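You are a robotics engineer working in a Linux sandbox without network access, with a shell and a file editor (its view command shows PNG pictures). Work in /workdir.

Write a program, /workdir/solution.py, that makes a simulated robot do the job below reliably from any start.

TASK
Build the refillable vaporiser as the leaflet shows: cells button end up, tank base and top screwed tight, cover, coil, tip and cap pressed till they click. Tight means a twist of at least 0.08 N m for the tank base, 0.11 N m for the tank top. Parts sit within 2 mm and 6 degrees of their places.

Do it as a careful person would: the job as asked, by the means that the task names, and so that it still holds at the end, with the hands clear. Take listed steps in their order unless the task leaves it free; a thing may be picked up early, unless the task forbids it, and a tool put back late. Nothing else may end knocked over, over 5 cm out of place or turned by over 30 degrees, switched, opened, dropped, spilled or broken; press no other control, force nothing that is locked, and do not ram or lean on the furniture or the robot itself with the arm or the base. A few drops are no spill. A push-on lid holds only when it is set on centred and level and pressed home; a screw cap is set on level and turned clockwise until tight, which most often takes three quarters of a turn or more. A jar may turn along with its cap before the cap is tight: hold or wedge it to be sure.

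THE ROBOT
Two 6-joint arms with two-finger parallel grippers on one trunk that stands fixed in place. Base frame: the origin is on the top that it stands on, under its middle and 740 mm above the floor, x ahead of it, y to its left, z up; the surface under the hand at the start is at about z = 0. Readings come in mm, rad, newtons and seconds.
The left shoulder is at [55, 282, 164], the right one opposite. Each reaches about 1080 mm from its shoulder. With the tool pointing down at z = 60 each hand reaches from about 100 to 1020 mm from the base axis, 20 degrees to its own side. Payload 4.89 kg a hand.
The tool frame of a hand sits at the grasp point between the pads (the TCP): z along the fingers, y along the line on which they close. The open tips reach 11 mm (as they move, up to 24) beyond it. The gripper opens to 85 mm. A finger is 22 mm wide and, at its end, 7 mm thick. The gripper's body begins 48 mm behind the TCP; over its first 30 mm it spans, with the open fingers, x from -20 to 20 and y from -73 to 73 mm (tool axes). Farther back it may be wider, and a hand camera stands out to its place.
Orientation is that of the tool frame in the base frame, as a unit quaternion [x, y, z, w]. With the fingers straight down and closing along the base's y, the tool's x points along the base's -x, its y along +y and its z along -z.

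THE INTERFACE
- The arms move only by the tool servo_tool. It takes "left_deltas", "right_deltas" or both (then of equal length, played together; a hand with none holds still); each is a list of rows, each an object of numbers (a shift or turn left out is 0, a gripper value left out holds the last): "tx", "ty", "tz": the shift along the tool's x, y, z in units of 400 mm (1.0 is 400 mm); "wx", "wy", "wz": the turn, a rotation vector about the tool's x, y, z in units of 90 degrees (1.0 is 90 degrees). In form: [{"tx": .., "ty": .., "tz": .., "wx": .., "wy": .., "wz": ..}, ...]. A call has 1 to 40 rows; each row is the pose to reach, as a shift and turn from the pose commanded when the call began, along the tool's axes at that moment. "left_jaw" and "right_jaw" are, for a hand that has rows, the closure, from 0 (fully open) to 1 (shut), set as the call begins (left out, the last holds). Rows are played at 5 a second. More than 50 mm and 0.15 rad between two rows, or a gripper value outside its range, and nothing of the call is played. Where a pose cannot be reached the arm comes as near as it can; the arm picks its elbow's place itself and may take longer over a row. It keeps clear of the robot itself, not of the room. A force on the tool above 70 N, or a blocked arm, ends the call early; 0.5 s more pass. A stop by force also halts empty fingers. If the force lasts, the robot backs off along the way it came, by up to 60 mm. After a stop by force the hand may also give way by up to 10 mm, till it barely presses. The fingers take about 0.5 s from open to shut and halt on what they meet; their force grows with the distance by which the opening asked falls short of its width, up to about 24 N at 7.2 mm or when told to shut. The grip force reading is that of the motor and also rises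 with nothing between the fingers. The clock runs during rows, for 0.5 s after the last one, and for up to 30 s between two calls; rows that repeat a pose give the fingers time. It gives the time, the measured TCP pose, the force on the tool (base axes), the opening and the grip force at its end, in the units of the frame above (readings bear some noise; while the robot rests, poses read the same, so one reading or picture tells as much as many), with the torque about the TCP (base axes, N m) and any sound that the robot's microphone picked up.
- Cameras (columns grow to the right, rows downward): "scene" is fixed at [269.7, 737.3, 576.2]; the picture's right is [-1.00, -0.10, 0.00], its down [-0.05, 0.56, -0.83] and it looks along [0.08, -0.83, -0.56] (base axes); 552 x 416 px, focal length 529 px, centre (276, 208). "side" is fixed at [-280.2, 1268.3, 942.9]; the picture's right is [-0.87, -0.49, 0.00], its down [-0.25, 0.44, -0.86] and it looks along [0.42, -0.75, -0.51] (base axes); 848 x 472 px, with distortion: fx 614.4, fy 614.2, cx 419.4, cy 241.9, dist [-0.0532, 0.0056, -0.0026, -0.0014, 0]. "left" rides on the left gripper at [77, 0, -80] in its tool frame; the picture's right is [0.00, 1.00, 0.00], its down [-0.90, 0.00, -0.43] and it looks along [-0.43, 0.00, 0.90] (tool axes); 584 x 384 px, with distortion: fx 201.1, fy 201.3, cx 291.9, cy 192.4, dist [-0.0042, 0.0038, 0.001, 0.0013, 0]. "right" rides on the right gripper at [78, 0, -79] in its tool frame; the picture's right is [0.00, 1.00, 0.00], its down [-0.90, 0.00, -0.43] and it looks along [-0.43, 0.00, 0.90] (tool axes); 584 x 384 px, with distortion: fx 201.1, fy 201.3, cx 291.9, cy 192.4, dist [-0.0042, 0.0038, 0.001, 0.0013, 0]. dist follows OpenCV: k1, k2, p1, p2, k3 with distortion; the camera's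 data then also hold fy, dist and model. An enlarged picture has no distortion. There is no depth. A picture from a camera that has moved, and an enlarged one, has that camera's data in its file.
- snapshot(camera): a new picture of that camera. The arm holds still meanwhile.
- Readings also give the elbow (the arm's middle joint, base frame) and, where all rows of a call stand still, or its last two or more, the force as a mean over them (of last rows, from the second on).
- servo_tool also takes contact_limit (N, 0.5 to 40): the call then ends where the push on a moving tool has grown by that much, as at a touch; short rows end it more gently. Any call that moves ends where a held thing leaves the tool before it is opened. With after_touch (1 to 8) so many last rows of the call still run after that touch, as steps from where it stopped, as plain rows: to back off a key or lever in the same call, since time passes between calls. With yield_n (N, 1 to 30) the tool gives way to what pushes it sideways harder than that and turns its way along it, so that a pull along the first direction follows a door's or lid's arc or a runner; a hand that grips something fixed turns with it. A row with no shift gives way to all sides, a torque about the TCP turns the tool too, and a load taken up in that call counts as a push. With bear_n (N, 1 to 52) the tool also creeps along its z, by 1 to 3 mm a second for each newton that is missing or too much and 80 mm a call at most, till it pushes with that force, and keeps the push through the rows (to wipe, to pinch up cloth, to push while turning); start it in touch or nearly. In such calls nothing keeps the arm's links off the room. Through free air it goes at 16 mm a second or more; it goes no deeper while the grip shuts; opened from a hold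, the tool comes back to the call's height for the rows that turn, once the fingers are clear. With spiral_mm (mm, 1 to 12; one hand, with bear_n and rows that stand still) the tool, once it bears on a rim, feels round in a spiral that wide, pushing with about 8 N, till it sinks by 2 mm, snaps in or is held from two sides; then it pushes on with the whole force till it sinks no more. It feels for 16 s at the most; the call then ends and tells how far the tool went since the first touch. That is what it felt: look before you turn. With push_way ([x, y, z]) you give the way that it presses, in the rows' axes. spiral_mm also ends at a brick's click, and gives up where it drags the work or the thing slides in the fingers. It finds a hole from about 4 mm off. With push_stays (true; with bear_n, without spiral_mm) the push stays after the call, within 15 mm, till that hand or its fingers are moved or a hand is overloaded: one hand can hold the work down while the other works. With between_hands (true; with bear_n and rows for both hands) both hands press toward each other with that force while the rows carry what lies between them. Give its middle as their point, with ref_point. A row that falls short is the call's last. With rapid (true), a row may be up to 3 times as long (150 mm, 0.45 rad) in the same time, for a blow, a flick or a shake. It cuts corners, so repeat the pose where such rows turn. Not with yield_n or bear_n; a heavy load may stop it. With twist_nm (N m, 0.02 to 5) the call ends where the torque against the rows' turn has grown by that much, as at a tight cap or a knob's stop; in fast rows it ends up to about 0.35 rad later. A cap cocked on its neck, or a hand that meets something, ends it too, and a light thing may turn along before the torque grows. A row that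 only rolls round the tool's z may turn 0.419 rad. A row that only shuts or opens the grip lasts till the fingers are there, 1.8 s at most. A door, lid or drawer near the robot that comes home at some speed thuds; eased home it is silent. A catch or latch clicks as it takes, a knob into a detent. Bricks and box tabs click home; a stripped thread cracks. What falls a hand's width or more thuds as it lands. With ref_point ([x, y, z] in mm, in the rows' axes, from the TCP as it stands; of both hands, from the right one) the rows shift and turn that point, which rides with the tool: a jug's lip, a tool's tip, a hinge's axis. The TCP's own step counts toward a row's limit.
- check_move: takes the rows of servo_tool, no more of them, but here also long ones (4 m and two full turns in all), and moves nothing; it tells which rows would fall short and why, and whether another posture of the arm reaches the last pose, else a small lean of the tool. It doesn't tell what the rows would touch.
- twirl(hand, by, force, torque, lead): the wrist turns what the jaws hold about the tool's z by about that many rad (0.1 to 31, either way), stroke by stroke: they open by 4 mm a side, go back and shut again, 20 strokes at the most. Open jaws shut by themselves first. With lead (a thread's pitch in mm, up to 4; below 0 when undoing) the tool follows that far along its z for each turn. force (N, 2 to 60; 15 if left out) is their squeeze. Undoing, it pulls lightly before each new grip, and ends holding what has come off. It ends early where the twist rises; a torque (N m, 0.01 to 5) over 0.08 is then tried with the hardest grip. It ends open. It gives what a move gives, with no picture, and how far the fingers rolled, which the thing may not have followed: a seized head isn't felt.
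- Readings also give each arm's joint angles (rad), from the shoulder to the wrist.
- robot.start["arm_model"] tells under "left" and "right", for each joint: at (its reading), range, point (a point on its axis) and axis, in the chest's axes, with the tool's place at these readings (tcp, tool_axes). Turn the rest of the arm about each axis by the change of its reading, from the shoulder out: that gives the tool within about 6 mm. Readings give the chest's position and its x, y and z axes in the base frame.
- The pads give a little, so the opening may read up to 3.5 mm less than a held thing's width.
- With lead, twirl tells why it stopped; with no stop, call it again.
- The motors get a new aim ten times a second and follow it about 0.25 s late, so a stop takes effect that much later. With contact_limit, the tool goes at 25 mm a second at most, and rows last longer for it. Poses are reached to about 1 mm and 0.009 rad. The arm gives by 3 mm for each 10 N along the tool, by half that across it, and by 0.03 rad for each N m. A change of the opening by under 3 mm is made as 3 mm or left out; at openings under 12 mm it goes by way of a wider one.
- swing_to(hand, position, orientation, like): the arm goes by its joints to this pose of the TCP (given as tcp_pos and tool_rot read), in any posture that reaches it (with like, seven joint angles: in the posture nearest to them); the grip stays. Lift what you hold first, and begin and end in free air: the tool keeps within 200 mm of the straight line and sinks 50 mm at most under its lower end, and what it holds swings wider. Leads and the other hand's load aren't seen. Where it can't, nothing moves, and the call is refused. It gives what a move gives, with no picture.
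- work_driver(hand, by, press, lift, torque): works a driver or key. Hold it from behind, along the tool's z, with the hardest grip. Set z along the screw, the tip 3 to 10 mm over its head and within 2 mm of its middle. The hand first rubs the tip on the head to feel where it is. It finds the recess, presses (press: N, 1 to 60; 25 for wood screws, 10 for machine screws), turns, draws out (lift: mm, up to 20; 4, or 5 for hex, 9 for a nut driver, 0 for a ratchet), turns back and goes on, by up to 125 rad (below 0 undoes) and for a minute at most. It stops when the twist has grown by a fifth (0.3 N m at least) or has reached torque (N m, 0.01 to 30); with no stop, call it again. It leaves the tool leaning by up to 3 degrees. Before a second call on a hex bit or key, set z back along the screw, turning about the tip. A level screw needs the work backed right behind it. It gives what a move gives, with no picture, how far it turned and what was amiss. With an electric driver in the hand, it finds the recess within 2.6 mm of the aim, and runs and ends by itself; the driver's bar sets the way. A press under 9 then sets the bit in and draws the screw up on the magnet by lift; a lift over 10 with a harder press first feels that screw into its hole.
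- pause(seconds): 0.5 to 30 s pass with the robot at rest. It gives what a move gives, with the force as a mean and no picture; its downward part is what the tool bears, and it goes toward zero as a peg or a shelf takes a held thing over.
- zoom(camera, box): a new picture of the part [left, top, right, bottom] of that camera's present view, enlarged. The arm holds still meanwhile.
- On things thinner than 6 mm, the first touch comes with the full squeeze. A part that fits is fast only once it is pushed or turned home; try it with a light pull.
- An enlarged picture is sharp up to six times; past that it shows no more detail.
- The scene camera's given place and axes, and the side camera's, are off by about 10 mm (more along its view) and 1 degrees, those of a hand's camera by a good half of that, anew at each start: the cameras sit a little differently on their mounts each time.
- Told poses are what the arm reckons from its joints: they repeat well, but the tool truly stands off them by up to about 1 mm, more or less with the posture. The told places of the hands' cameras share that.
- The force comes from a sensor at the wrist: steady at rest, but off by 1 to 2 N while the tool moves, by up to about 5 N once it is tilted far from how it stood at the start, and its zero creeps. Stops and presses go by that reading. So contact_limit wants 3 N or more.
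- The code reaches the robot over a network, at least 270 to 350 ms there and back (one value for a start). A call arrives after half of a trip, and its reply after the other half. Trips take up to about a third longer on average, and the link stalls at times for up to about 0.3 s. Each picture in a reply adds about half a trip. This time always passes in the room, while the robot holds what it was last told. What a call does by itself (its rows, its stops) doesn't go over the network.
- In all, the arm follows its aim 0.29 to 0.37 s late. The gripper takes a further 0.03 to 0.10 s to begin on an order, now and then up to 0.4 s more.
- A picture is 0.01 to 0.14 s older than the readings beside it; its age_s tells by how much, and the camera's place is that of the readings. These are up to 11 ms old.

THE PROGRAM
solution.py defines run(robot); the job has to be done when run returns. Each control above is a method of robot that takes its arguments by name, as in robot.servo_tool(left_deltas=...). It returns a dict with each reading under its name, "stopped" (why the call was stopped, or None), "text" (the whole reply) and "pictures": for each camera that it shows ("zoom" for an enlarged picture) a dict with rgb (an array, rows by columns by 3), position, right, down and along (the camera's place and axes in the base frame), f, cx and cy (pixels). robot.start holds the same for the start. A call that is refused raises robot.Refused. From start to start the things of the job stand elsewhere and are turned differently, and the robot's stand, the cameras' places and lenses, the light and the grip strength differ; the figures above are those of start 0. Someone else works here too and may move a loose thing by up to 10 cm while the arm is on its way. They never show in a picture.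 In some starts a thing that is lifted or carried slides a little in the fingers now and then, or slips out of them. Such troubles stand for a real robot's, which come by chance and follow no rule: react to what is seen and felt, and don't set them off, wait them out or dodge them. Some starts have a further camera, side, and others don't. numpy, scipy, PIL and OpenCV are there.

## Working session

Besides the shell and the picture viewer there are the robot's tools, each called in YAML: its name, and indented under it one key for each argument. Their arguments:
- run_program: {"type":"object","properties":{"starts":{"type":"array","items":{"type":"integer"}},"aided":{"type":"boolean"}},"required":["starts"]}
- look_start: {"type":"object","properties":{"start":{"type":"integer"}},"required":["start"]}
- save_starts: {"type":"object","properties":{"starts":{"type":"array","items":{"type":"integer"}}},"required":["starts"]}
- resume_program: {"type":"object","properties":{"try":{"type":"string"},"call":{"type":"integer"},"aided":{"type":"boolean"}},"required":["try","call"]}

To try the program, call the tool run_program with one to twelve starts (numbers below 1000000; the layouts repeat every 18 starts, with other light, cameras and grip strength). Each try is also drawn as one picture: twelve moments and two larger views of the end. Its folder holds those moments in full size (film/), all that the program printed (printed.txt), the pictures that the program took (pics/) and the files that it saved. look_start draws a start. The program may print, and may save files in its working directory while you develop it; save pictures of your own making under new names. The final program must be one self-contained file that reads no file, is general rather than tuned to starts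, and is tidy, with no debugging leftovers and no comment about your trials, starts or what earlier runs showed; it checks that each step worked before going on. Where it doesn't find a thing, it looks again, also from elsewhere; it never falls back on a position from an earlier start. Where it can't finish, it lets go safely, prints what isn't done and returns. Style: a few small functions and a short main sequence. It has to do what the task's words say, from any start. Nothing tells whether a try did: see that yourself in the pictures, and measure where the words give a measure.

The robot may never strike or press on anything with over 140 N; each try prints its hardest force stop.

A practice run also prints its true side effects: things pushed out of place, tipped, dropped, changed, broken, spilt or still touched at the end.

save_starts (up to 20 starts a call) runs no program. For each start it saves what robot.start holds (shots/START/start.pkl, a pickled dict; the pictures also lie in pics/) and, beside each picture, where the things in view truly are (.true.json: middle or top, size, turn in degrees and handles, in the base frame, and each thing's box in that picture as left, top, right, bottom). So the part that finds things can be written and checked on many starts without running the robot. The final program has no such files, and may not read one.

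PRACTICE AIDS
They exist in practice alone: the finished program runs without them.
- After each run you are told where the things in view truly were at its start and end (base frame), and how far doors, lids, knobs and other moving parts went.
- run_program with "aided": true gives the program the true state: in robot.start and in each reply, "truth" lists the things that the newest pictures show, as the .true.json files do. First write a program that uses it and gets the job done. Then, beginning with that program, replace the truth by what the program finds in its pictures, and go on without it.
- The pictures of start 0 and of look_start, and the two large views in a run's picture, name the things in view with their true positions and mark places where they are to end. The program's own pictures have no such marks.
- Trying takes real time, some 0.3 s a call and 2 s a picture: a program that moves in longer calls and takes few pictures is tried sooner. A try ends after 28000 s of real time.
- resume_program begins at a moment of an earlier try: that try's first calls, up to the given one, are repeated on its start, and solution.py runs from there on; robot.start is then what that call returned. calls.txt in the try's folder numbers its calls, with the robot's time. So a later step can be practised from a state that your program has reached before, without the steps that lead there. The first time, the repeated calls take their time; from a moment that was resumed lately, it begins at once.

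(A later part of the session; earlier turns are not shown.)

View /tmp/s.png

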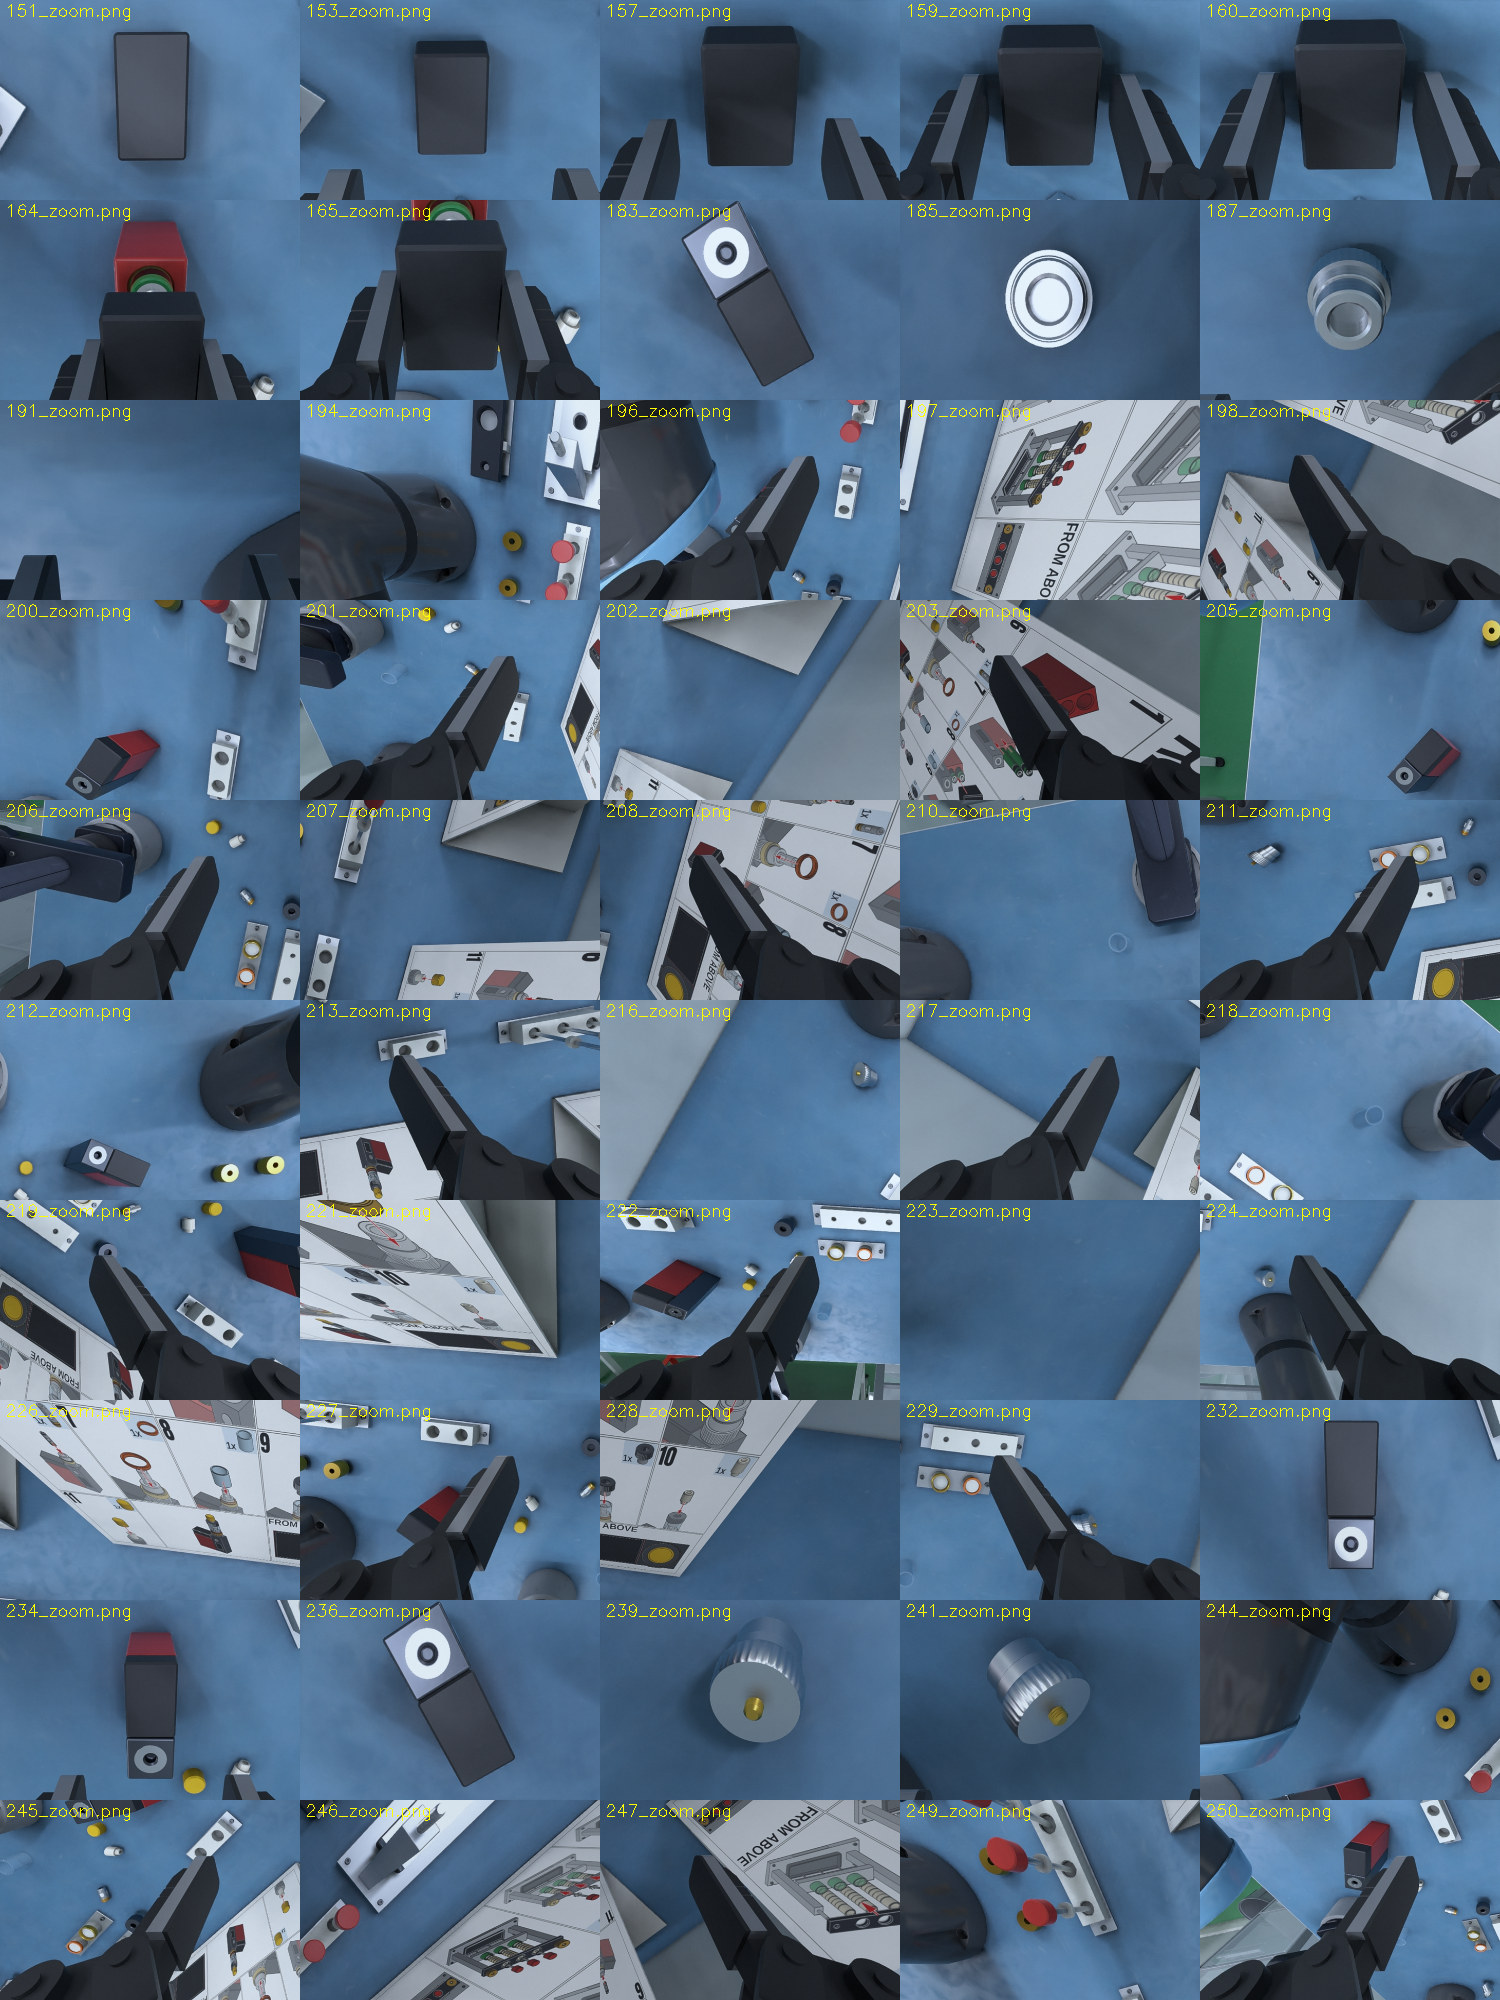

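```bash
cd /workdir; cat src/20_parts.py
```

```text
# --------------------------------------------------------------------- parts

class Turned:
    """A solid of revolution. Outside and bore are lists of (radius, height), from below upward."""

    def __init__(self, outside, bore=((0, 0),), at=(0, 0, 0), opaque=True):
        self.outside, self.bore, self.at, self.opaque = vec(*outside), vec(*bore), vec(*at), opaque

    def raised(self, shift):
        return Turned(self.outside, self.bore, self.at + shift, self.opaque)

    def contains(self, points):
        p = points - self.at
        r, z = np.hypot(p[..., 0], p[..., 1]), p[..., 2]
        outer = np.interp(z, self.outside[:, 1], self.outside[:, 0], left=0, right=0)
        return (r < outer) & (r >= np.interp(z, self.bore[:, 1], self.bore[:, 0]))

    def lines(self, eye):
        """Its circles, and its flanks as seen from the eye, as lists of points."""
        found = []
        for r, z in np.vstack([self.outside, self.bore]):
            a = np.linspace(0, 2 * np.pi, int(6 * r) + 1)
            found.append(np.c_[r * np.cos(a), r * np.sin(a), np.full(len(a), z)])
        eye = eye - self.at
        for (r0, z0), (r1, z1) in zip(self.outside, self.outside[1:]):
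            if z1 - z0 > 1.5 and r0 == r1 and r0 < norm(eye[:2]):
                for a in yaw_of(eye) + np.arccos(r0 / norm(eye[:2])) * vec(1, -1):
                    found.append(np.linspace(*(vec(r0 * np.cos(a), r0 * np.sin(a), z) for z in (z0, z1)), int(z1 - z0) + 1))
        return [line + self.at for line in found]

    def skin(self):
        heights = np.union1d(self.outside[:, 1], np.arange(self.outside[0, 1], self.outside[-1, 1], 3))
        rings = np.vstack([self.outside, np.c_[np.interp(heights, self.outside[:, 1], self.outside[:, 0]), heights]])
        return self.at + vec(*[(r * np.cos(a), r * np.sin(a), z) for r, z in rings for a in circle(24)])


class Block:
    """A box between two corners."""
    opaque = True

    def __init__(self, low, high):
        self.low, self.high = vec(*low), vec(*high)

    def raised(self, shift):
        return Block(self.low + shift, self.high + shift)

    def contains(self, points):
        return ((points > self.low) & (points < self.high)).all(-1)

    def lines(self, eye):
        corners = np.unique(vec(*itertools.product(*zip(self.low, self.high))), axis=0)
        return [np.linspace(a, b, int(norm(a - b) / 1.5) + 2)
                for a, b in itertools.combinations(corners, 2) if (a != b).sum() == 1]

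    def skin(self):
        grid = vec(*itertools.product(*(np.linspace(a, b, int((b - a) / 3) + 2) for a, b in zip(self.low, self.high))))
        return grid[~self.contains(grid)]


def ring(inner, outer, height, chamfer):
    return Turned([(outer - chamfer, 0), (outer, chamfer), (outer, height - chamfer), (outer - chamfer, height)],
                  [(inner + chamfer, 0), (inner, chamfer), (inner, height - chamfer), (inner + chamfer, height)])


class Mark:
    """The rim of a hole in a block: a circle, or a slot where it is stretched along x."""
    opaque = False

    def __init__(self, radius, at, stretch=0.0):
        self.radius, self.at, self.stretch = radius, vec(*at), stretch

    def raised(self, shift):
        return Mark(self.radius, self.at + shift, self.stretch)

    def contains(self, points):
        return np.zeros(points.shape[:-1], bool)

    def lines(self, eye):
        a = np.linspace(-np.pi / 2, np.pi / 2, int(3 * self.radius) + 1)
        half = np.c_[self.stretch + self.radius * np.cos(a), self.radius * np.sin(a), 0 * a]
        half = np.vstack([half, np.linspace(half[-1], -half[0], int(2 * self.stretch) + 1)[1:]])
        return [self.at + half, self.at - half]

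    def skin(self):
        return np.zeros((0, 3))


def outline(pieces, eye, screens=()):
    """The edge points of a shape that the eye can see, and their directions."""
    lines = [line for piece in pieces for line in piece.lines(eye) if len(line) > 1]
    points = np.vstack([(line[1:] + line[:-1]) / 2 for line in lines])
    ways = unit(np.vstack([np.diff(line, axis=0) for line in lines]))
    rays = points[:, None] + unit(eye - points)[:, None] * np.geomspace(0.5, 120, 34)[:, None]
    hidden = np.zeros(len(points), bool)
    for piece, into in [(piece, np.eye(4)) for piece in pieces] + list(screens):
        if piece.opaque:
            hidden |= piece.contains(carry(into, rays)).any(1)
    return points[~hidden], ways[~hidden]


@dataclass(eq=False)
class Part:
    """A part of the kit. Its frame lies at the middle of its foot, z up as it is built in."""
    name: str
    pieces: list
    colour: str
    seat: tuple = (0, 0, 0)         # where its foot ends, in the body's frame
    width: float = 0                # between the pads
    grip: float = 0                 # height of the fingertips over its foot
    squeeze: float = 9              # by how much the jaws are asked to undercut the width
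    slack: float = 3                # how far over its seat it may rest once it has entered
    tamp: float = 0                 # the jaws' opening for pressing it down
    clicks: bool = False
    twist: float = 0                # N m to screw it to
    tilts: tuple = (0, 90, 180)     # degrees, at which it can rest on the bench
    post: float = 0                 # height of the post that it is stored on
    flat: float = 0                 # the width to which the jaws squash it where no post keeps it round
    rim: float = 0                  # height over its seat of a rim on which it tends to hang
    patches: tuple = ()             # (colour, block) where it has another colour
    place: np.ndarray = None        # its pose on the bench, once it is found
    home: np.ndarray = None         # where its post stands
    measured: bool = False          # whether that pose is from a close look
    upset: bool = False             # whether something may have knocked it
    brought: bool = False           # whether it has been carried to its seat
    laid: bool = False              # whether it lies on its seat
    mistaken: list = field(default_factory=list)        # places where it seemed to be and wasn't
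    landings: list = field(default_factory=list)        # places where it has been set down
    balked: list = field(default_factory=list)          # poses of the tool in which taking it led to nothing
    pushes: list = field(default_factory=list)          # poses of the tool from which it has been pushed

    def __post_init__(self):
        self.skin = np.vstack([piece.skin() for piece in self.pieces])
        self.height = self.skin[:, 2].max()
        self.middle = Z * self.height / 2
        self.size = norm(self.skin - self.middle, axis=1).max()
        self.round = not isinstance(self.pieces[0], Block)
        self.seat = vec(*self.seat)
        self.headings = 24 if self.seat[0] == STACK else 2      # at which the fingers can bring it to its seat
        self.silhouettes = {}

    def absorb(self, part):
        self.pieces = self.pieces + [piece.raised(part.seat) for piece in part.pieces]
        self.__post_init__()

    def contains(self, points):
        return np.any([piece.contains(points) for piece in self.pieces], 0)

    def gripped_at(self):
        return (self.grip + fingertip(self.width)) * Z

    def girth(self):
        """Points a millimetre apart on its axis, or on that of its first block, where it is widest."""
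        first = self.pieces[0]
        if not self.round:
            return (first.low + first.high) * (.5, .5, 0) + np.arange(first.high[2])[:, None] * Z
        widest = first.outside[first.outside[:, 0] == first.outside[:, 0].max(), 1]
        return np.arange(widest.min(), widest.max() + .1)[:, None] * Z

    def untried(self, tool):
        return all(norm((tool - T)[:3, 3]) > 10 or norm((tool - T)[:3, :3]) > .3 for T in self.balked + self.pushes)

    def on_post(self):
        return self.post > 0 and self.place is not None and self.place[2, 3] > self.post / 2 and self.place[2, 2] > .5

    def leans(self, T):
        """Whether it is a ring that, at this pose, leans on something."""
        return self.post > 0 and .5 < T[2, 2] < .975

    def post_skin(self):
        radius = self.width / 2 - 1
        stub = [(radius - inward, self.post + 2) for inward in (2, 6, 10)]
        return self.home + Turned([(radius, 0), (radius, self.post), *stub]).skin()

    def top(self):
        return carry(self.place, self.skin)[:, 2].max()

    def outposts(self, T):
        """A few points of its skin, at the pose T."""
        return carry(T, thinned(self.skin, 40))

    def resting(self, spot, axes, level=0.0):
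        """Its pose with these axes and its middle over the spot."""
        T = pose(vec(*spot[:2], 0) - axes @ self.middle, axes)
        return shifted(T, (level - carry(T, self.skin)[:, 2].min()) * Z)

    def rests(self, spot, finely=False):
        """The ways in which it may rest at a spot."""
        ways = [(tilt * Y, 0) for tilt in self.tilts] + [(90 * X, 0)] * (not self.round and 90 in self.tilts)
        if self.post:
            ways += [(0 * Y, self.post)] + [(tilt * Y, level) for tilt, level in LEANINGS[:None if finely else 3]] * self.upset
        return [self.resting(spot, turn(yaw * Z) @ turn(tilt * DEG), level) for tilt, level in ways
                for yaw in circle(1 if self.round and tilt[1] % 180 == 0 else 12 if self.size < 30 else 24)]

    def looks(self, eye, main_colour):
        """For each colour that the eye should see on it, that colour's weight and points; and points just beside it."""
        yaw = yaw_of(eye)
        key = round(angle_between(eye - self.middle, Z), 1), 0 if self.round else round(yaw * 6) / 6, main_colour
        if key not in self.silhouettes:
            self.silhouettes[key] = self.silhouette(turn(key[1] * Z) @ turn(key[0] * Y), main_colour)
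        groups, beside = self.silhouettes[key]
        spin = turn((key[1] - yaw) * self.round * Z)
        return [(colour, weight, group @ spin) for colour, weight, group in groups], beside @ spin

    def silhouette(self, axes, main_colour):
        steps = np.linspace(-1.25, 1.25, 41) * self.size
        plane = steps[:, None, None] * axes[:, 0] + steps[:, None] * axes[:, 1]
        depths = np.linspace(-self.size, self.size, 60)[:, None]
        rays = self.middle + plane[:, :, None] + unit(plane - 260 * axes[:, 2])[:, :, None] * depths
        inside = self.contains(rays)
        hit = inside.any(2)
        points = rays[hit][np.arange(hit.sum()), inside[hit].argmax(1)]
        colours = np.full(len(points), main_colour, object)
        for colour, block in self.patches if main_colour == self.colour else ():
            colours[block.contains(points)] = colour
        groups = [(colour, np.sqrt(count), thinned(points[colours == colour], 40))
                  for colour in sorted(set(colours) - {None}) if (count := (colours == colour).sum()) > 3]
        beside = ndimage.binary_dilation(hit, iterations=3) & ~ndimage.binary_dilation(hit, iterations=2)
        return groups, thinned(self.middle + plane[beside], 40)


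def band(colour, low, high):
    return colour, Block((-50, -50, low), (50, 50, high))


BAYS, STACK = (-28.0, -4.5), 25.8      # x of the cells and of the tank in the body's frame
POST_PLATE = 4                         # thickness of the plate that bears the posts
# A ring that has fallen may lean at these tilts, with its lowest point at these levels.
LEANINGS = ((37, 4), (60, 0), (90, 0), (22, 9), (22, 4), (30, 4), (30, 0), (38, 0), (46, 0), (75, 0))
RACK_PLATE = Block((-62, -19.5, 0), (62, 19.5, POST_PLATE)).skin()


def make_kit():
    """The body, and the other parts in the leaflet's order."""
    body = [Block((-42, -16, 0), (9, 16, 60)), Block((9.6, -16, 0), (42, 16, 76)),
            Mark(11, (STACK, 0, 76)), Mark(5.1, (STACK, 0, 76))] + [Mark(10.5, (x, 0, 60)) for x in BAYS]
    cell = [Turned([(8.3, 0), (9, .7), (9, 53.5), (9, 59.5), (9, 63.2), (8.3, 64), (7, 64), (4, 64), (4, 65)])]
    cover = [Block((-25.4, -16, 0), (25.4, 16, 14.5)), Block((-24.5, -15.1, 15.4), (24.5, 15.1, 15.4)),
             Mark(11, (0, 0, 0), stretch=11.8)]
    base = [Turned([(2.4, 0), (3.1, .7), (3.1, 4.5), (15, 4.5), (15, 14), (14.5, 14.5), (12.5, 14.5), (12.5, 21.1),
                    (11.4, 21.5), (11.4, 29.6), (10.5, 30.5)], [(0, 19), (6.2, 19), (6.2, 29.4), (7.3, 30.5)])]
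    coil = [Turned([(5.2, 0), (6, .8), (6, 3.3), (6, 4.3), (6, 7), (6, 26), (5.1, 27)], [(0, 20), (3.1, 20), (3.1, 27)])]
    tube = [Turned([(14, 0), (14, 26)], [(11.6, 0), (11.6, 26)], opaque=False)]
    top = [Turned([(9, 0), (9, 8.5), (11.4, 8.5), (11.4, 12), (15, 12), (15, 23.4), (14.4, 24)],
                  [(7.2, 0), (6.2, 1), (6.2, 9), (0, 9), (0, 17), (5.2, 17), (5.2, 22.9), (6.3, 24)])]
    tip = [Turned([(4.3, 0), (5, .7), (5, 6), (7.5, 6), (7.5, 21.2), (6.7, 22)], [(2.6, 0), (2.6, 21.1), (3.5, 22)])]
    cap = [Turned([(10.25, 0), (10.25, 12.6), (8.8, 14)], [(7.8, 0), (7.8, 12), (0, 12)])]
    cells = [Part(name, cell, "green", (x, 0, 6.3), 18, 55, patches=[band("dark", 53.5, 59.5), band(None, 62, 66)])
             for name, x in zip(("first cell", "second cell"), BAYS)]
    return [
        Part("body", body, "dark", tilts=(0,), patches=[("red", Block((-50, -50, -1), (9, 50, 60))), band(None, 76.5, 200)]),
        *cells,
        Part("cover", cover, "dark", (-16.5, 0, 60), 32, 4, slack=4, clicks=True),
        Part("tank base", base, "grey", (STACK, 0, 71.5), 25, 15.5, slack=6, twist=.15, tilts=(0, 21, 90, 103, 180),
             patches=[band("yellow", -1, 4.4)]),
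        Part("air ring", [ring(12.8, 15.3, 7, .5)], "yellow", (STACK, 0, 86), 30.6, 1.2, tamp=26.5, tilts=(0,), post=14),
        Part("coil", coil, "grey", (STACK, 0, 92), 12, 13, slack=4, clicks=True, patches=[band("yellow", -1, 7)]),
        Part("seal ring", [ring(11.6, 14.4, 3.6, .9)], "orange", (STACK, 0, 93), 28.8, -.5, squeeze=1.5, slack=4,
             tamp=17, tilts=(0,), post=14, flat=15.8, rim=9),
        Part("tube", tube, "glass", (STACK, 0, 96.6), 28, 12, tamp=20, tilts=(0, 90), patches=[band("table", -1, 25)]),
        Part("tank top", top, "dark", (STACK, 0, 111), 30, 13, slack=7, twist=.17, tilts=(0, 63, 90, 180)),
        Part("drip tip", tip, "grey", (STACK, 0, 129), 15, 9, slack=4, clicks=True),
        Part("dust cap", cap, "yellow", (STACK, 0, 140), 20.5, 3, squeeze=3, slack=6, clicks=True)]
```

```bash
cd /workdir; cat src/70_looking.py
```

```text
# ------------------------------------------------------------- looking about

STATIONS = [(330, 370, -60, -10), (400, 240, -90, 0), (260, 150, -90, -20), (200, -10, 0, -20), (350, -210, 50, -20),
            (400, -220, -175, 0), (310, -70, -175, -20)]        # x, y, yaw and pitch of the tool over the bench
SEARCH_ORDER = ("body", "first cell", "second cell", "seal ring", "air ring", "dust cap", "coil", "drip tip", "cover",
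                "tank top", "tank base", "tube")                # the most striking first


def survey(hand):
    """Pictures of the whole bench, each time from a little elsewhere."""
    chance, views = np.random.default_rng(hand.bench.surveys), []
    scatter = chance.uniform(-1, 1, (len(STATIONS), 4)) * (35, 35, 25, 0)
    for x, y, yaw, pitch in STATIONS + scatter * (hand.bench.surveys > 0):
        try:
            hand.travel(pose((x, y, 250), heading(yaw * DEG, pitch * DEG)), 85)
        except Setback:
            continue
        views += [hand.zoom(vec(*corner), .5) for corner in itertools.product((0, .5), repeat=2)]
    hand.bench.surveys += 1
    if len(views) < 12:
        hand.bench.clutter = np.zeros((0, 3))       # a chart that bars the way everywhere can't be right
        raise Setback("too little of the bench can be seen")
    return views


def tune_camera(hand, views, ring):
    """Calibrates the hand's camera on a ring, which it looks at from all round."""
    hand.bench.tint = table_tint(views)
    chart_room(hand.bench, views)
    spots = likely_spots(hand.bench, views, ring, ring.colour)[:4]
    if not len(spots):
        raise Setback(f"the {ring.name} is not to be seen")
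    spot = max(spots, key=lambda spot: sum(identify([view], ring, [spot], 20)[0][1] for view in views))
    spot, chosen, close = carry(calibrate(hand, views, ring, spot)[0], ring.middle), [], []
    for pitch, slant, distance in ((0, 0, LOOKING_DISTANCE), (0, .5, LOOKING_DISTANCE), (0, 0, 320), (.35, .45, 230)):
        poses = [hand.viewpoint(spot, heading(yaw, pitch), distance, slant) for yaw in circle(18)]
        free = [T for T, gap in zip(poses, hand.room(poses, 85)) if gap > 15]
        chosen += free[len(chosen) // 3::len(free) // 3 + 1][:3]
    for T in sorted(chosen, key=lambda T: joints_for(T, hand.side)[5]):
        hand.travel(T)
        close.append(hand.picture(spot[None], 50))
    if calibrate(hand, views + close, ring, spot)[1] < 7:
        raise Setback("the pictures don't agree on how the camera sits")
    hand.tuned = True
    return close


def locate(bench, views, part):
    """The pose, clear of the other parts, at which the views show a part best, or None."""
    signs = {"body": {"red": 3, "dark": 3}, "tube": {"glass": 10, "sheen": 6}}.get(part.name, {part.colour: 24})
    spots = np.vstack([likely_spots(bench, views, part, colour)[:count] for colour, count in signs.items()])
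    for T, rating in identify(views, part, spots, 8 + part.size / 2):
        if rating > .06 and distance_to(bench.parts, carry(T, part.middle)) > 4:
            return T
    return None


def find_parts(hand):
    """Looks the whole bench over for the body and the loose parts, and charts everything else."""
    bench = hand.bench
    loose = sorted((part for part in bench.parts if not part.laid), key=lambda part: SEARCH_ORDER.index(part.name))
    bench.level = max(80, bench.parts[0].height + 10)
    views = survey(hand)
    for part in loose:
        part.upset = hand.tuned
    close = [] if hand.tuned else tune_camera(hand, views, next(part for part in loose if part.colour == "orange"))
    chart_room(bench, views)
    for part in bench.parts:
        part.place = None
    for part in loose:
        part.place = locate(bench, views, part)
        for view in views if part is bench.parts[0] and part.place is not None else ():
            view.screen(np.insert(carry(part.place, thinned(part.skin, 700)), 3, 1, axis=1))
    chart_clutter(bench, views + close)
    bench.level, bench.in_doubt, bench.parts[0].measured = 0, False, False


def refine(views, part, guess):
    """Fits a part that rests about so. A ring that has fallen may lean at any height and slope."""
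    if part.post and part.upset:
        leeway = vec(3, 3, 4, .2, .2, 0)
        T, borne = fit(views, part, fit(views, part, guess, leeway)[0], leeway)
        if T[2, 2] < .975:
            return shifted(T, Z), borne
        return pose((*carry(T, part.middle)[:2], part.post * (T[2, 3] > part.post / 2))), borne
    T, borne = fit(views, part, guess, vec(3, 3, 1.5, 0, 0, .1 * (not part.round or guess[2, 2] ** 2 < .99)))
    return shifted(T, (guess - T)[2, 3] * Z), borne


def measure(views, part, point):
    """The pose of a part that close views show near a point, or None. Its edges count far more than its colours."""
    found = [(0, None)]
    for guess, rating in identify(views, part, [point], 13)[:10]:
        if rating > .05:
            T, borne = refine(views, part, guess)
            if borne ** 2 * rating > .015:
                found.append((borne ** 20 * rating, T))
    return max(found, key=lambda pair: pair[0])[1]


def inspect(hand, part, yaw):
    """Measures from close by where a part is and how it rests."""
    hand.bench.rebuild([part])
    point, views = carry(part.place, part.middle), []
    for T in lookouts(hand, carry(part.place, part.middle * (1 + (part.height > 70))), yaw):
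        hand.travel(T, LOOKING_OPENING)
        views.append(hand.picture(point[None], part.size + 14))
    part.place = measure(views, part, point)
    if part.place is None:
        part.mistaken.append(point)
        raise Setback(f"the {part.name} is not where it was seen")
    part.brought = False


def still_there(hand, part):
    """Whether a new picture shows a part where it was measured: by its edges alone, or by a search round about."""
    view = hand.picture(part.outposts(part.place), 12)
    is_body = part is hand.bench.parts[0]
    T, borne = fit([view], part, part.place, vec(2, 2, 0, 0, 0, 0), view.camera)
    if borne < .42:
        T, rating = search([view], part, part.place, 8, by_colour=not is_body, axes=view.camera[:3, :2].T)
        if rating < (.35 if is_body else .05):
            return False
    return norm((T - part.place)[:3, 3]) < 3


def seen_off(hand, part, T):
    """How far from a pose a new picture shows a part's colours; endless where it doesn't show them."""
    view = hand.picture(part.outposts(T), 12)
    found, rating = search([view], part, T, 8, axes=view.camera[:3, :2].T)
    return norm((found - T)[:3, 3]) if rating > .1 else np.inf


def drift(hand, part, T):
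    """By how much a new picture shows a standing part aside from a pose, or under it, where it clearly does."""
    view = hand.picture(part.outposts(T), 18)
    guesses = [T] + [search([view], part, shifted(T, z * Z), 13, by_colour=False)[0] for z in (-4, -2, 0)]
    found, borne = max((fit([view], part, guess, vec(1, 1, 1.5, 0, 0, 0), lowest=4) for guess in guesses),
                       key=lambda pair: pair[1])
    shift = (found - T)[:3, 3] * (borne > .55)
    return vec(*shift[:2] * (norm(shift[:2]) > 2.5), min(shift[2] + 1, 0))


def sight_seat(hand, body, part):
    """Measures the body's top from over a part's seat. Returns the tool's pose at that seat."""
    seat = seat_pose(hand, body, part)
    hand.travel(overlooking(hand, seat), None if hand.grasp else LOOKING_OPENING)
    view = hand.picture(carry(body.place, vec((-30, 0, 70), (STACK, 0, body.height))), 25)
    T = search([view], body, body.place, 5, .06, by_colour=False)[0]
    T, borne = fit([view], body, T, vec(3, 3, 0, 0, 0, .05), lowest=55)
    T, top_borne = fit([view], body, T, vec(2, 2, 0, 0, 0, .002), lowest=body.height - 22)
    if max(borne, top_borne) < .42:
        body.place = None
        raise Setback("the body is not where it was")
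    seat, body.place = T @ inv(body.place) @ seat, T
    return seat


def sight_hold(hand, part, hold):
    """How a part near the given pose in the tool's frame seems to sit there. It can only have sunk and swung."""
    T, hinge, pivot = hand.tool @ hold, hand.tool[:3, 1], carry(inv(hold), (fingertip(hand.opening) - 6) * Z)
    view = hand.picture(part.outposts(T), 10)
    poses = np.array([shifted(turned(T, swing * hinge, carry(T, pivot)), -drop * Z)
                      for drop in np.arange(-2, 10, .5) for swing in np.linspace(-.15, .15, 9)])
    sunk = poses[Sight(view, part, T).rate_edges(poses, 1).argmax()]
    frame = pose(axes=turn((yaw_of(hinge) - np.pi / 2) * Z))
    near, far = (fit([view], part, guess, vec(.1, 1, 1.5, 0, .02, 0), frame, pivot=pivot) for guess in (T, sunk))
    return inv(hand.tool) @ (far[0] if far[1] > 1.25 * near[1] else near[0])
```

```bash
cd /workdir; cat dev/mkresume.py; cat dev/tail.py; sed -n 165,185p runs/069_start175/calls.txt; cat runs/069_start175/pics/187_zoom.json | head -c 600; ls runs/069_start175/film
```

```text
# python dev/mkresume.py RUN BUILT COUNT >> solution.py : goes on from a moment of an earlier try
exec(open('/workdir/dev/lib.py').read())
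b,L,V,fits=loadrun(sys.argv[1]); n,c=int(sys.argv[2]),int(sys.argv[3])
print(f'''
MOST_STEPS = 16
def _run(robot):
    body, *parts = make_kit(); bench = Bench([body, *parts[{n}:]]); bench.tint = np.array({b.tint.tolist()}); bench.surveys = 1
    bench.board_edge[:] = 450
    robot.start["pictures"] = {{n: dict(rgb=np.zeros((384,584,3)), f=201.1, cx=292, cy=192) for n in ("left", "right")}}
    hand, other = Hand(robot, "left", bench), Hand(robot, "right", bench); hand.other, other.other = other, hand
    hand.mount = np.array({L.mount.tolist()}); hand.tuned = True
    for p in parts[:{n}]: body.absorb(p)
    STATE['in'] = ['x']; hand.rise(max(230 - hand.tool[2, 3], 1))
    for part in parts[{n}:{n + c}]:
        if not build_in(hand, body, part): break
    withdraw(hand, body); print([p.name for p in bench.parts])
''')


# ======================= dev logging
import pickle, time, functools, traceback
np.set_printoptions(precision=2, suppress=True, linewidth=200)
LOG = open('log.txt', 'w'); META = []; KEPT = [0]; STATE = {}
def log(*a): print(*a, file=LOG, flush=True)
_print = print
def print(*a, **k):
    _print(*a, **k)
    if 'file' not in k: log('PRINT', *a)
def keep(name, view, items=()):
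    im = view.rgb[:, :, ::-1].copy()
    for pieces, T in items:
        for q in view.trace(pieces, inv(view.camera) @ T)[1]:
            x, y = np.round(q).astype(int)
            if 0 <= x < im.shape[1] and 0 <= y < im.shape[0]: im[y, x] = (255, 0, 255)
    cv2.imwrite(f'k{KEPT[0]:03d}_{name}_{view.n}.jpg'.replace(' ', '_'), im, [1, 90]); KEPT[0] += 1
    return KEPT[0] - 1
def extra(reply):
    return ' | '.join(l for l in reply['text'].split('\n') if not re.match(r'^(t:|left_|right_|chest|head pan|(left|right) joints allow|truth)', l))
class Logged:
    def __init__(s, robot): s.r = robot; s.start = robot.start; s.Refused = robot.Refused; s.n = 0; s.truth = {}; s.h = 'left'; s.note(robot.start)
    def note(s, r):
        for t in r.get('truth') or []: s.truth.setdefault(t['name'], []).append((s.n, t))
    def __getattr__(s, name):
        def call(**k):
            try: r = getattr(s.r, name)(**k)
            except s.Refused as e: log('   REFUSED', name, e); raise
            s.n += 1; s.note(r)
            if name in ('zoom', 'snapshot'): return r
            if name == 'check_move': log(f'   #{s.n} check_move', r['text'][:150].replace('\n', ' ')); return r
            h = k.get('hand') or ('left' if 'left_deltas' in k else 'right' if 'right_deltas' in k else s.h); s.h = h
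            opts = ' '.join(f"{a.split('_')[-1] if a.endswith('jaw') else a.split('_')[0]}={85 * (1 - b) if a.endswith('jaw') else b:.3g}" for a, b in k.items() if not a.endswith('deltas') and not isinstance(b, str))
            f = lambda v: ' '.join(f'{x:g}' for x in v)
            log(f"   #{s.n} t{r['t']:.0f} {h[0]}{len(k.get(h + '_deltas', []))} {opts} p {f(r[h + '_tcp_pos'])} F {f(r[h + '_contact_force'])} Tz {r[h + '_torque'][2]} w {r[h + '_gripper_width']} {r[h + '_gripper_force']} {re.sub(r'[(].*?[)]: |the force on the tool |; the commanded pose[^|]*', '', extra(r).replace("hand out of reach, approached as far as the arm can", "SHORT"))[:130]}")
            return r
        return call
_vi = View.__init__
def _view_init(s, picture, hand):
    _vi(s, picture, hand); s.n = hand.robot.n
    META.append(dict(n=s.n, f=s.focal, cx=s.centre[0] + .5, cy=s.centre[1] + .5, tool=s.tool, opening=s.opening, joints=hand.joints, other=hand.other.joints))
View.__init__ = _view_init
def brief(T): return 'None' if T is None else f"{T[:3, 3].round(1)} yaw {np.degrees(yaw_of(T[:3, 0])):.1f} z{T[:3, 2].round(3).tolist()}"
TN = {'body': 'vaporiser body', 'first cell': 'battery cell', 'second cell': 'battery cell', 'cover': 'cell cover', 'coil': 'heating coil', 'tube': 'tank tube'}
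def versus(part, T):
    seen = STATE['robot'].truth.get(TN.get(part.name, part.name))
    if not seen or T is None: return ''
    c = carry(T, part.middle if part.name != 'body' else 38 * Z); n = seen[-1][0]
    t = min((t for m, t in seen if m == n), key=lambda t: norm(vec(*t['centre']) - c))
    return f"(vs truth@{n} {(c - t['centre']).round(1)} tilt {t.get('tilt')} yaw {t.get('yaw')})"
def wrap(name, after=None):
    f = globals()[name]
    @functools.wraps(f)
    def g(*a, **k):
        STATE['in'] = STATE.get('in', []) + [name]; t0 = time.process_time()
        if after is None: log(name.upper(), *[x.name for x in a if isinstance(x, Part)], f'cpu {t0:.0f}')
        try: r = f(*a, **k)
        finally: STATE['in'] = STATE['in'][:-1]
        if after: after(r, *a, **k)
        return r
    globals()[name] = g
def _identify(r, views, part, spots, reach):
    if STATE['in'][-1] in ('measure', 'find_parts'): log(f'  identify {part.name} {r[0][1]:.2f}', brief(r[0][0]), versus(part, r[0][0])); META.append(dict(identify=STATE['in'][-1], part=part.name, built=len(part.pieces), views=[v.n for v in views], spots=spots, result=r[0], truth=STATE['robot'].truth.get(TN.get(part.name, part.name), [])[-2:]))
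def _fit(r, views, part, guess, leeway, *a, **k):
    where = STATE['in'][-1]
    if where == 'measure': STATE.setdefault('fits', []).append(r)
    elif where != 'calibrate':
        ks = [keep(where + '_' + part.name, v, [(part.pieces, r[0])]) for v in views]
        d = r[0] @ pose(part.middle) - guess @ pose(part.middle)
        if where == 'sight_hold': d = inv(views[0].tool) @ d
        log(f'  fit k{ks} {where} {part.name} borne {r[1]:.2f} moved {d[:3, 3].round(2)} {np.degrees(norm(rotation_vector(r[0][:3, :3] @ guess[:3, :3].T))):.1f}deg ->', brief(r[0]), versus(part, r[0]))
        META.append(dict(fit=where, part=part.name, built=len(part.pieces), views=[v.n for v in views], guess=guess, result=r[0], borne=r[1], mount=views[0].hand.mount))
def _measure(T, views, part, point):
    fits = STATE.pop('fits', []); ks = [keep('inspect_' + part.name, v, [(part.pieces, T)] * (T is not None)) for v in views]
    log(f'  measure k{ks} {part.name}', ' '.join(f'{np.degrees(np.arccos(np.clip(S[2, 2], -1, 1))):.0f}:{b:.2f}' for S, b in fits), brief(T), versus(part, T))
wrap('measure', _measure); wrap('identify', _identify); wrap('fit', _fit)
wrap('search', lambda r, views, part, *a, **k: STATE['in'][-1] != 'identify' and log(f"  search {STATE['in'][-1]} {part.name} {r[1]:.2f} off {(r[0] - a[0])[:3, 3].round(1)} n {views[0].n}"))
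wrap('calibrate', lambda r, hand, *a: log('  calibrate', brief(r[0]), r[1], 'mount', hand.mount[:3, 3]))
wrap('check_hold', lambda r, hand: log(f'  slide {r:.1f}'))
wrap('choose_push', lambda r, *a: log('  push plan', r and (r[0][:3, 3].round(1), r[0][:3, 2].round(2), r[0][:3, 0].round(2), r[1].round(1))))
wrap('choose_grasp', lambda g, *a, **k: log('  grasp None') if g is None else log(f'  grasp building={g.for_building} pitch {np.degrees(np.arcsin(-g.tool[2, 0])):.0f}>{g.pitch / DEG:.0f} w {g.width:.1f} at {g.tool[:3, 3].round(1)} yaw {np.degrees(yaw_of(g.tool[:3, 1])) - 90:.0f}'))
for name in DEV_WRAPPED: wrap(name)
_run = run
def run(robot):
    STATE['robot'] = robot = Logged(robot)
    try: _run(robot)
    except Exception: log(traceback.format_exc()); raise
    finally: pickle.dump(META, open('meta.pkl', 'wb')); log('END cpu', time.process_time())
165 342.4 s zoom
166 343.0 s zoom
167 345.6 s servo_tool
168 345.9 s zoom
169 346.4 s zoom
170 346.9 s zoom
171 347.4 s zoom
172 350.0 s servo_tool
173 350.4 s zoom
174 350.9 s zoom
175 351.4 s zoom
176 351.9 s zoom
177 355.4 s servo_tool
178 355.7 s zoom
179 356.1 s zoom
180 356.7 s zoom
181 357.1 s zoom
182 360.3 s servo_tool
183 360.7 s zoom
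184 361.2 s zoom
185 361.7 s zoom
{"position": [248.5, -322.6, 217.1], "right": [-0.0023, -1.0, -0.0001], "down": [-0.9003, 0.002, 0.4351], "along": [-0.4351, 0.0011, -0.9003], "f": 1205.3, "cx": 294.1, "cy": 140.4, "age_s": 0.017}00_0s.png
01_39s.png
02_66s.png
03_138s.png
04_196s.png
05_274s.png
06_341s.png
07_517s.png
08_763s.png
09_1047s.png
10_1172s.png
11_1367s.png
```

```bash
cd /workdir; cat src/80_skills.py
```

```text
# ------------------------------------------------------------------ handling

def holding(hand, width):
    return hand.grip_force > .45 and width - 7 < hand.opening < width + 2.5


def take(hand, grasp):
    part = grasp.part
    above = raised_over(grasp.tool, grasp.opening, part.top())
    hand.travel(above, grasp.opening)
    in_place = still_there(hand, part)
    if in_place:
        hand.line(grasp.tool, 6, contact_limit=5)
        in_place = still_there(hand, part)
    hold, part.place = inv(hand.tool) @ part.place, None
    if not in_place:
        raise Setback(f"the {part.name} has moved")
    if norm((hold - grasp.hold)[:3, 3]) > (3 if grasp.for_building else 4.5):
        part.balked.append(grasp.tool)
        raise Setback(f"the fingers met something on their way to the {part.name}")
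    seeming = sight_hold(hand, part, hold)
    hand.jaws(grasp.width - part.squeeze)
    if not holding(hand, grasp.width):
        hand.jaws(grasp.opening)
        part.balked.append(grasp.tool)
        raise Setback(f"the fingers missed the {part.name}")
    grasp.bias = inv(seeming) @ hold
    grasp.hold = shifted(hold, (grasp.hold - hold)[1, 3] * Y)
    hand.grasp = grasp
    if part.post:
        hand.rise(10)
    hand.line(above, 10)
    if not holding(hand, grasp.width):
        raise Setback(f"the {part.name} has slipped out")


def check_hold(hand):
    """Takes up how the held part has slid in the fingers, and returns by how much."""
    grasp = hand.grasp
    if not holding(hand, grasp.width):
        raise Setback(f"the {grasp.part.name} has slipped out")
    if grasp.squashed:
        return 0
    hold = sight_hold(hand, grasp.part, grasp.hold @ inv(grasp.bias)) @ grasp.bias
    hold = shifted(hold, (grasp.hold - hold)[1, 3] * Y)
    slide = norm(grasp.part.outposts(hold) - grasp.part.outposts(grasp.hold), axis=1).max()
    if slide > 1.2:
        grasp.hold = hold
    return slide


def let_go(hand):
    hand.jaws(hand.grasp.opening)
    hand.grasp = None


def put_down(hand):
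    """Sets the held part on a free spot of the bench, or else back where it was."""
    grasp, part = hand.grasp, hand.grasp.part
    hand.bench.rebuild()
    hand.planning_since = time.process_time()
    for goal in itertools.chain(itertools.islice(landings(hand, grasp), 0, 9, 2), [grasp.landing]):
        if goal is not None and hand.route(joints_for(shifted(goal, 30 * Z), hand.side), hand.opening) is not None:
            break
    else:
        goal = grasp.tool
        part.balked.append(goal)
    hand.travel(shifted(goal, 30 * Z))
    check_hold(hand)
    goal = shifted(goal, -part.outposts(goal @ grasp.hold)[:, 2].min() * Z)
    if not hand.line(shifted(goal, 7 * Z), 4, contact_limit=4)["stopped"]:
        hand.line(shifted(goal, -6 * Z), 1, contact_limit=3)
    T = hand.tool @ grasp.hold
    part.place = part.resting(carry(T, part.middle), T[:3, :3])
    part.landings.append(T[:3, 3])
    let_go(hand)
    hand.line(raised_over(hand.tool, grasp.opening, part.top()), 10)


def push(hand, part, start, shift):
    """Feels for the ground behind a part, and pushes the part along with the fingertips."""
    hand.travel(raised_over(start, NOTCH, part.top()), NOTCH)
    part.pushes.append(start)
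    hand.line(shifted(start, 4 * Z), 6, contact_limit=4)
    hand.line(shifted(start, -8 * Z), 1.5, contact_limit=3)
    hand.rise(1.5)
    hand.line(shifted(hand.aim, shift), 4, contact_limit=8)
    hand.line(shifted(hand.aim, -shift / 10))
    hand.line(raised_over(hand.tool, NOTCH, part.top()), 10)
    part.place, part.balked = None, []


def slip_in(hand, part, goal, offsets):
    """Lowers the held part toward its seat, at one offset after the other till it enters."""
    def excess():
        return hand.tool[2, 3] - goal[2, 3]
    for offset in offsets:
        aside = goal @ pose((*offset, 0))
        hand.line(shifted(aside, excess() * Z))
        if not hand.line(shifted(aside, -3.5 * Z), 2.5, contact_limit=4)["stopped"]:
            return False
        if excess() > 2:
            hand.servo([hand.aim] * 8, bear_n=6)
            hand.relax()
        if not holding(hand, part.width):
            return False
        if excess() < part.slack:
            return True
        hand.rise(3)
    return False


def lay(hand, body, part, seat):
    """Brings the held part onto its seat."""
    ring = [(np.cos(a), np.sin(a)) for a in circle(6)]
    headroom, part.brought = (body.height - part.seat[2] + 14) * Z, True
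    for offsets in (vec((0, 0), *ring) * 1.1, vec((0, 0), *ring)[:, ::-1] * 2):
        hand.travel(shifted(seat, headroom))
        if not still_there(hand, body):
            body.measured = False
            raise Setback("the body has moved")
        if check_hold(hand) > 4:
            raise Setback(f"the {part.name} has slid in the fingers")
        hold = hand.grasp.hold
        axes = seat[:3, :3] @ turn(np.cross(Z, hold[:3, 2]))
        goal, hand.clicked = pose(carry(body.place, part.seat) - axes @ hold[:3, 3], axes), False
        if hand.grasp.squashed:         # it gets round again, and drops, once it is let go
            hand.line(shifted(goal, headroom - 13 * Z), 4)
            let_go(hand)
        elif part.rim:                  # it would tip in the fingers at the rim, so it is let go there
            hand.line(shifted(goal, part.rim * Z), 3)
        if part.rim or slip_in(hand, part, goal, offsets):
            part.laid = True
            return
        hand.line(shifted(seat, headroom), 10)
        seat = sight_seat(hand, body, part)
    raise Setback(f"the {part.name} doesn't go onto its seat")


def crosswise(hand, body, part):
    """The tool's axes as they are and, for a ring, turned by as much of a right angle as there is room for."""
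    hand.bench.rebuild([body, part])
    angle = np.clip(max(free_roll(hand, hand.tool), key=abs), -np.pi / 2, np.pi / 2)
    return [hand.aim[:3, :3] @ turn(by * Z) for by in (0, angle)[:1 + (part.tamp > 0)]]


def centre(hand, body, part, seat):
    """Nudges a ring that hangs over its seat to the middle, from four sides."""
    for axes in crosswise(hand, body, part):
        hand.line(pose(seat[:3, 3] + 3 * Z, axes), 4, contact_limit=4)
        hand.jaws(part.width + .7)
        hand.jaws(part.width + 1.5 * LEEWAY)


def press(hand, part, home):
    """Presses down with the fingertips, till the part clicks if it is one that does. Returns whether it is home."""
    above = shifted(home, (part.slack + 8) * Z)
    hand.line(above, 15)
    touched = hand.line(shifted(home, -4 * Z), 2, contact_limit=4)["stopped"]
    part.laid = part.brought = bool(touched and hand.tool[2, 3] > home[2, 3] - 2.2)
    for force in ((12, 20, 30, 40, 50) if part.clicks else (10, 20) if part.rim else (9,)) * part.laid:
        hand.servo([hand.aim] * 8, bear_n=force)
        if hand.clicked:
            break
    hand.relax()
    is_home = part.laid and hand.tool[2, 3] - home[2, 3] < 2 and (hand.clicked or not part.clicks)
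    hand.line(above, 15)
    return is_home


def tamp(hand, body, part):
    """Presses a part home. One that may hang aslant on a rim is pressed over that from two sides, and looked at."""
    home = carry(body.place, part.seat + ((part.rim or part.height) + fingertip(part.tamp)) * Z)
    hand.line(pose(home + (part.slack + 8) * Z, hand.aim[:3, :3]), 15)
    hand.jaws(part.tamp)
    needed, results = 1 + (part.rim > 0), []
    for aside, axes in itertools.product((0, 1.2, -1.2), crosswise(hand, body, part)):
        results.append(press(hand, part, pose(home + aside * axes[:, 1], axes)))
        if (is_home := sum(results[-needed:]) == needed) or not part.laid:
            break
    hand.rise(25)
    if is_home and part.rim:
        miss = seen_off(hand, part, body.place @ pose(part.seat))
        is_home, part.laid = miss < 4.5, miss < np.inf
    if not is_home:
        raise Setback(f"the {part.name} is not {'home' if part.laid else 'on its seat'}")


def grip_again(hand, part):
    hand.jaws(part.width - part.squeeze)
    if not holding(hand, part.width):
        hand.jaws(part.width + LEEWAY)
        part.laid = part.brought = False
        raise Setback(f"the {part.name} is not on its seat")


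def ease_off(hand, part):
    """Opens the jaws round a screw part, and brings them where they grip it best: both may shift as the hold ends."""
    hand.relax()
    goal = hand.tool
    if hand.grasp is not None:
        goal = goal @ hand.grasp.hold @ pose(part.gripped_at(), hand.grasp.hold[:3, :3].T)
    hand.jaws(ROLLING_OPENING)
    hand.grasp = None
    goal = shifted(goal, drift(hand, part, pose(goal[:3, 3] - part.gripped_at())))
    goal = shifted(goal, max((part.seat + part.gripped_at())[2] - goal[2, 3], 0) * Z)
    for _ in range(3):
        hand.line(goal)
        if abs(hand.tool - goal)[2, 3] < .8:
            break


def tighten(hand, part):
    """Turns on in small steps, bearing down so that the body stays. Returns whether the twist was reached."""
    hand.pause()
    idle = hand.torque[2]
    grip_again(hand, part)
    for step in range(12):
        hand.roll(.07, .1, bear_n=13 + step)
        if tight := hand.torque[2] - idle > part.twist:
            break
    ease_off(hand, part)
    return tight


def screw(hand, body, part):
    """Screws a part down, stroke by stroke, and tightens it."""
    hand.bench.rebuild([body, part])
    for _ in range(24):
        back, ahead = free_roll(hand, hand.tool)
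        if hand.grasp is None:
            hand.roll(back, .4)
            ahead -= back
            grip_again(hand, part)
        firm = hand.roll(ahead, .2 if hand.grasp is None else .14, bear_n=9, twist_nm=.07)["stopped"]
        ease_off(hand, part)
        if firm:
            back, ahead = free_roll(hand, hand.tool)
            hand.roll(min(max(ahead - 1, back), 0), .4)
            if tighten(hand, part):
                body.place = shifted(body.place, (hand.tool[:3, 3] - carry(body.place, part.seat)) * (1, 1, 0))
                return
    raise Setback(f"the {part.name} doesn't get tight")


def fasten(hand, body, part):
    """Makes a part fast that lies on its seat, and counts it to the body from then on."""
    if hand.grasp is None:
        seat = sight_seat(hand, body, part)
        opening = part.width + 1.5 * LEEWAY
        hand.travel(raised_over(seat, opening, part.seat[2] + part.height + part.slack), opening)
        if part.twist:
            hand.line(shifted(seat, 3 * Z), 4, contact_limit=4)
        elif part.tamp:
            centre(hand, body, part, seat)
    elif not part.twist:
        let_go(hand)
    if part.twist:
        body.measured = False
        screw(hand, body, part)
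    tamp(hand, body, part)
    body.absorb(part)
    hand.bench.parts.remove(part)
```

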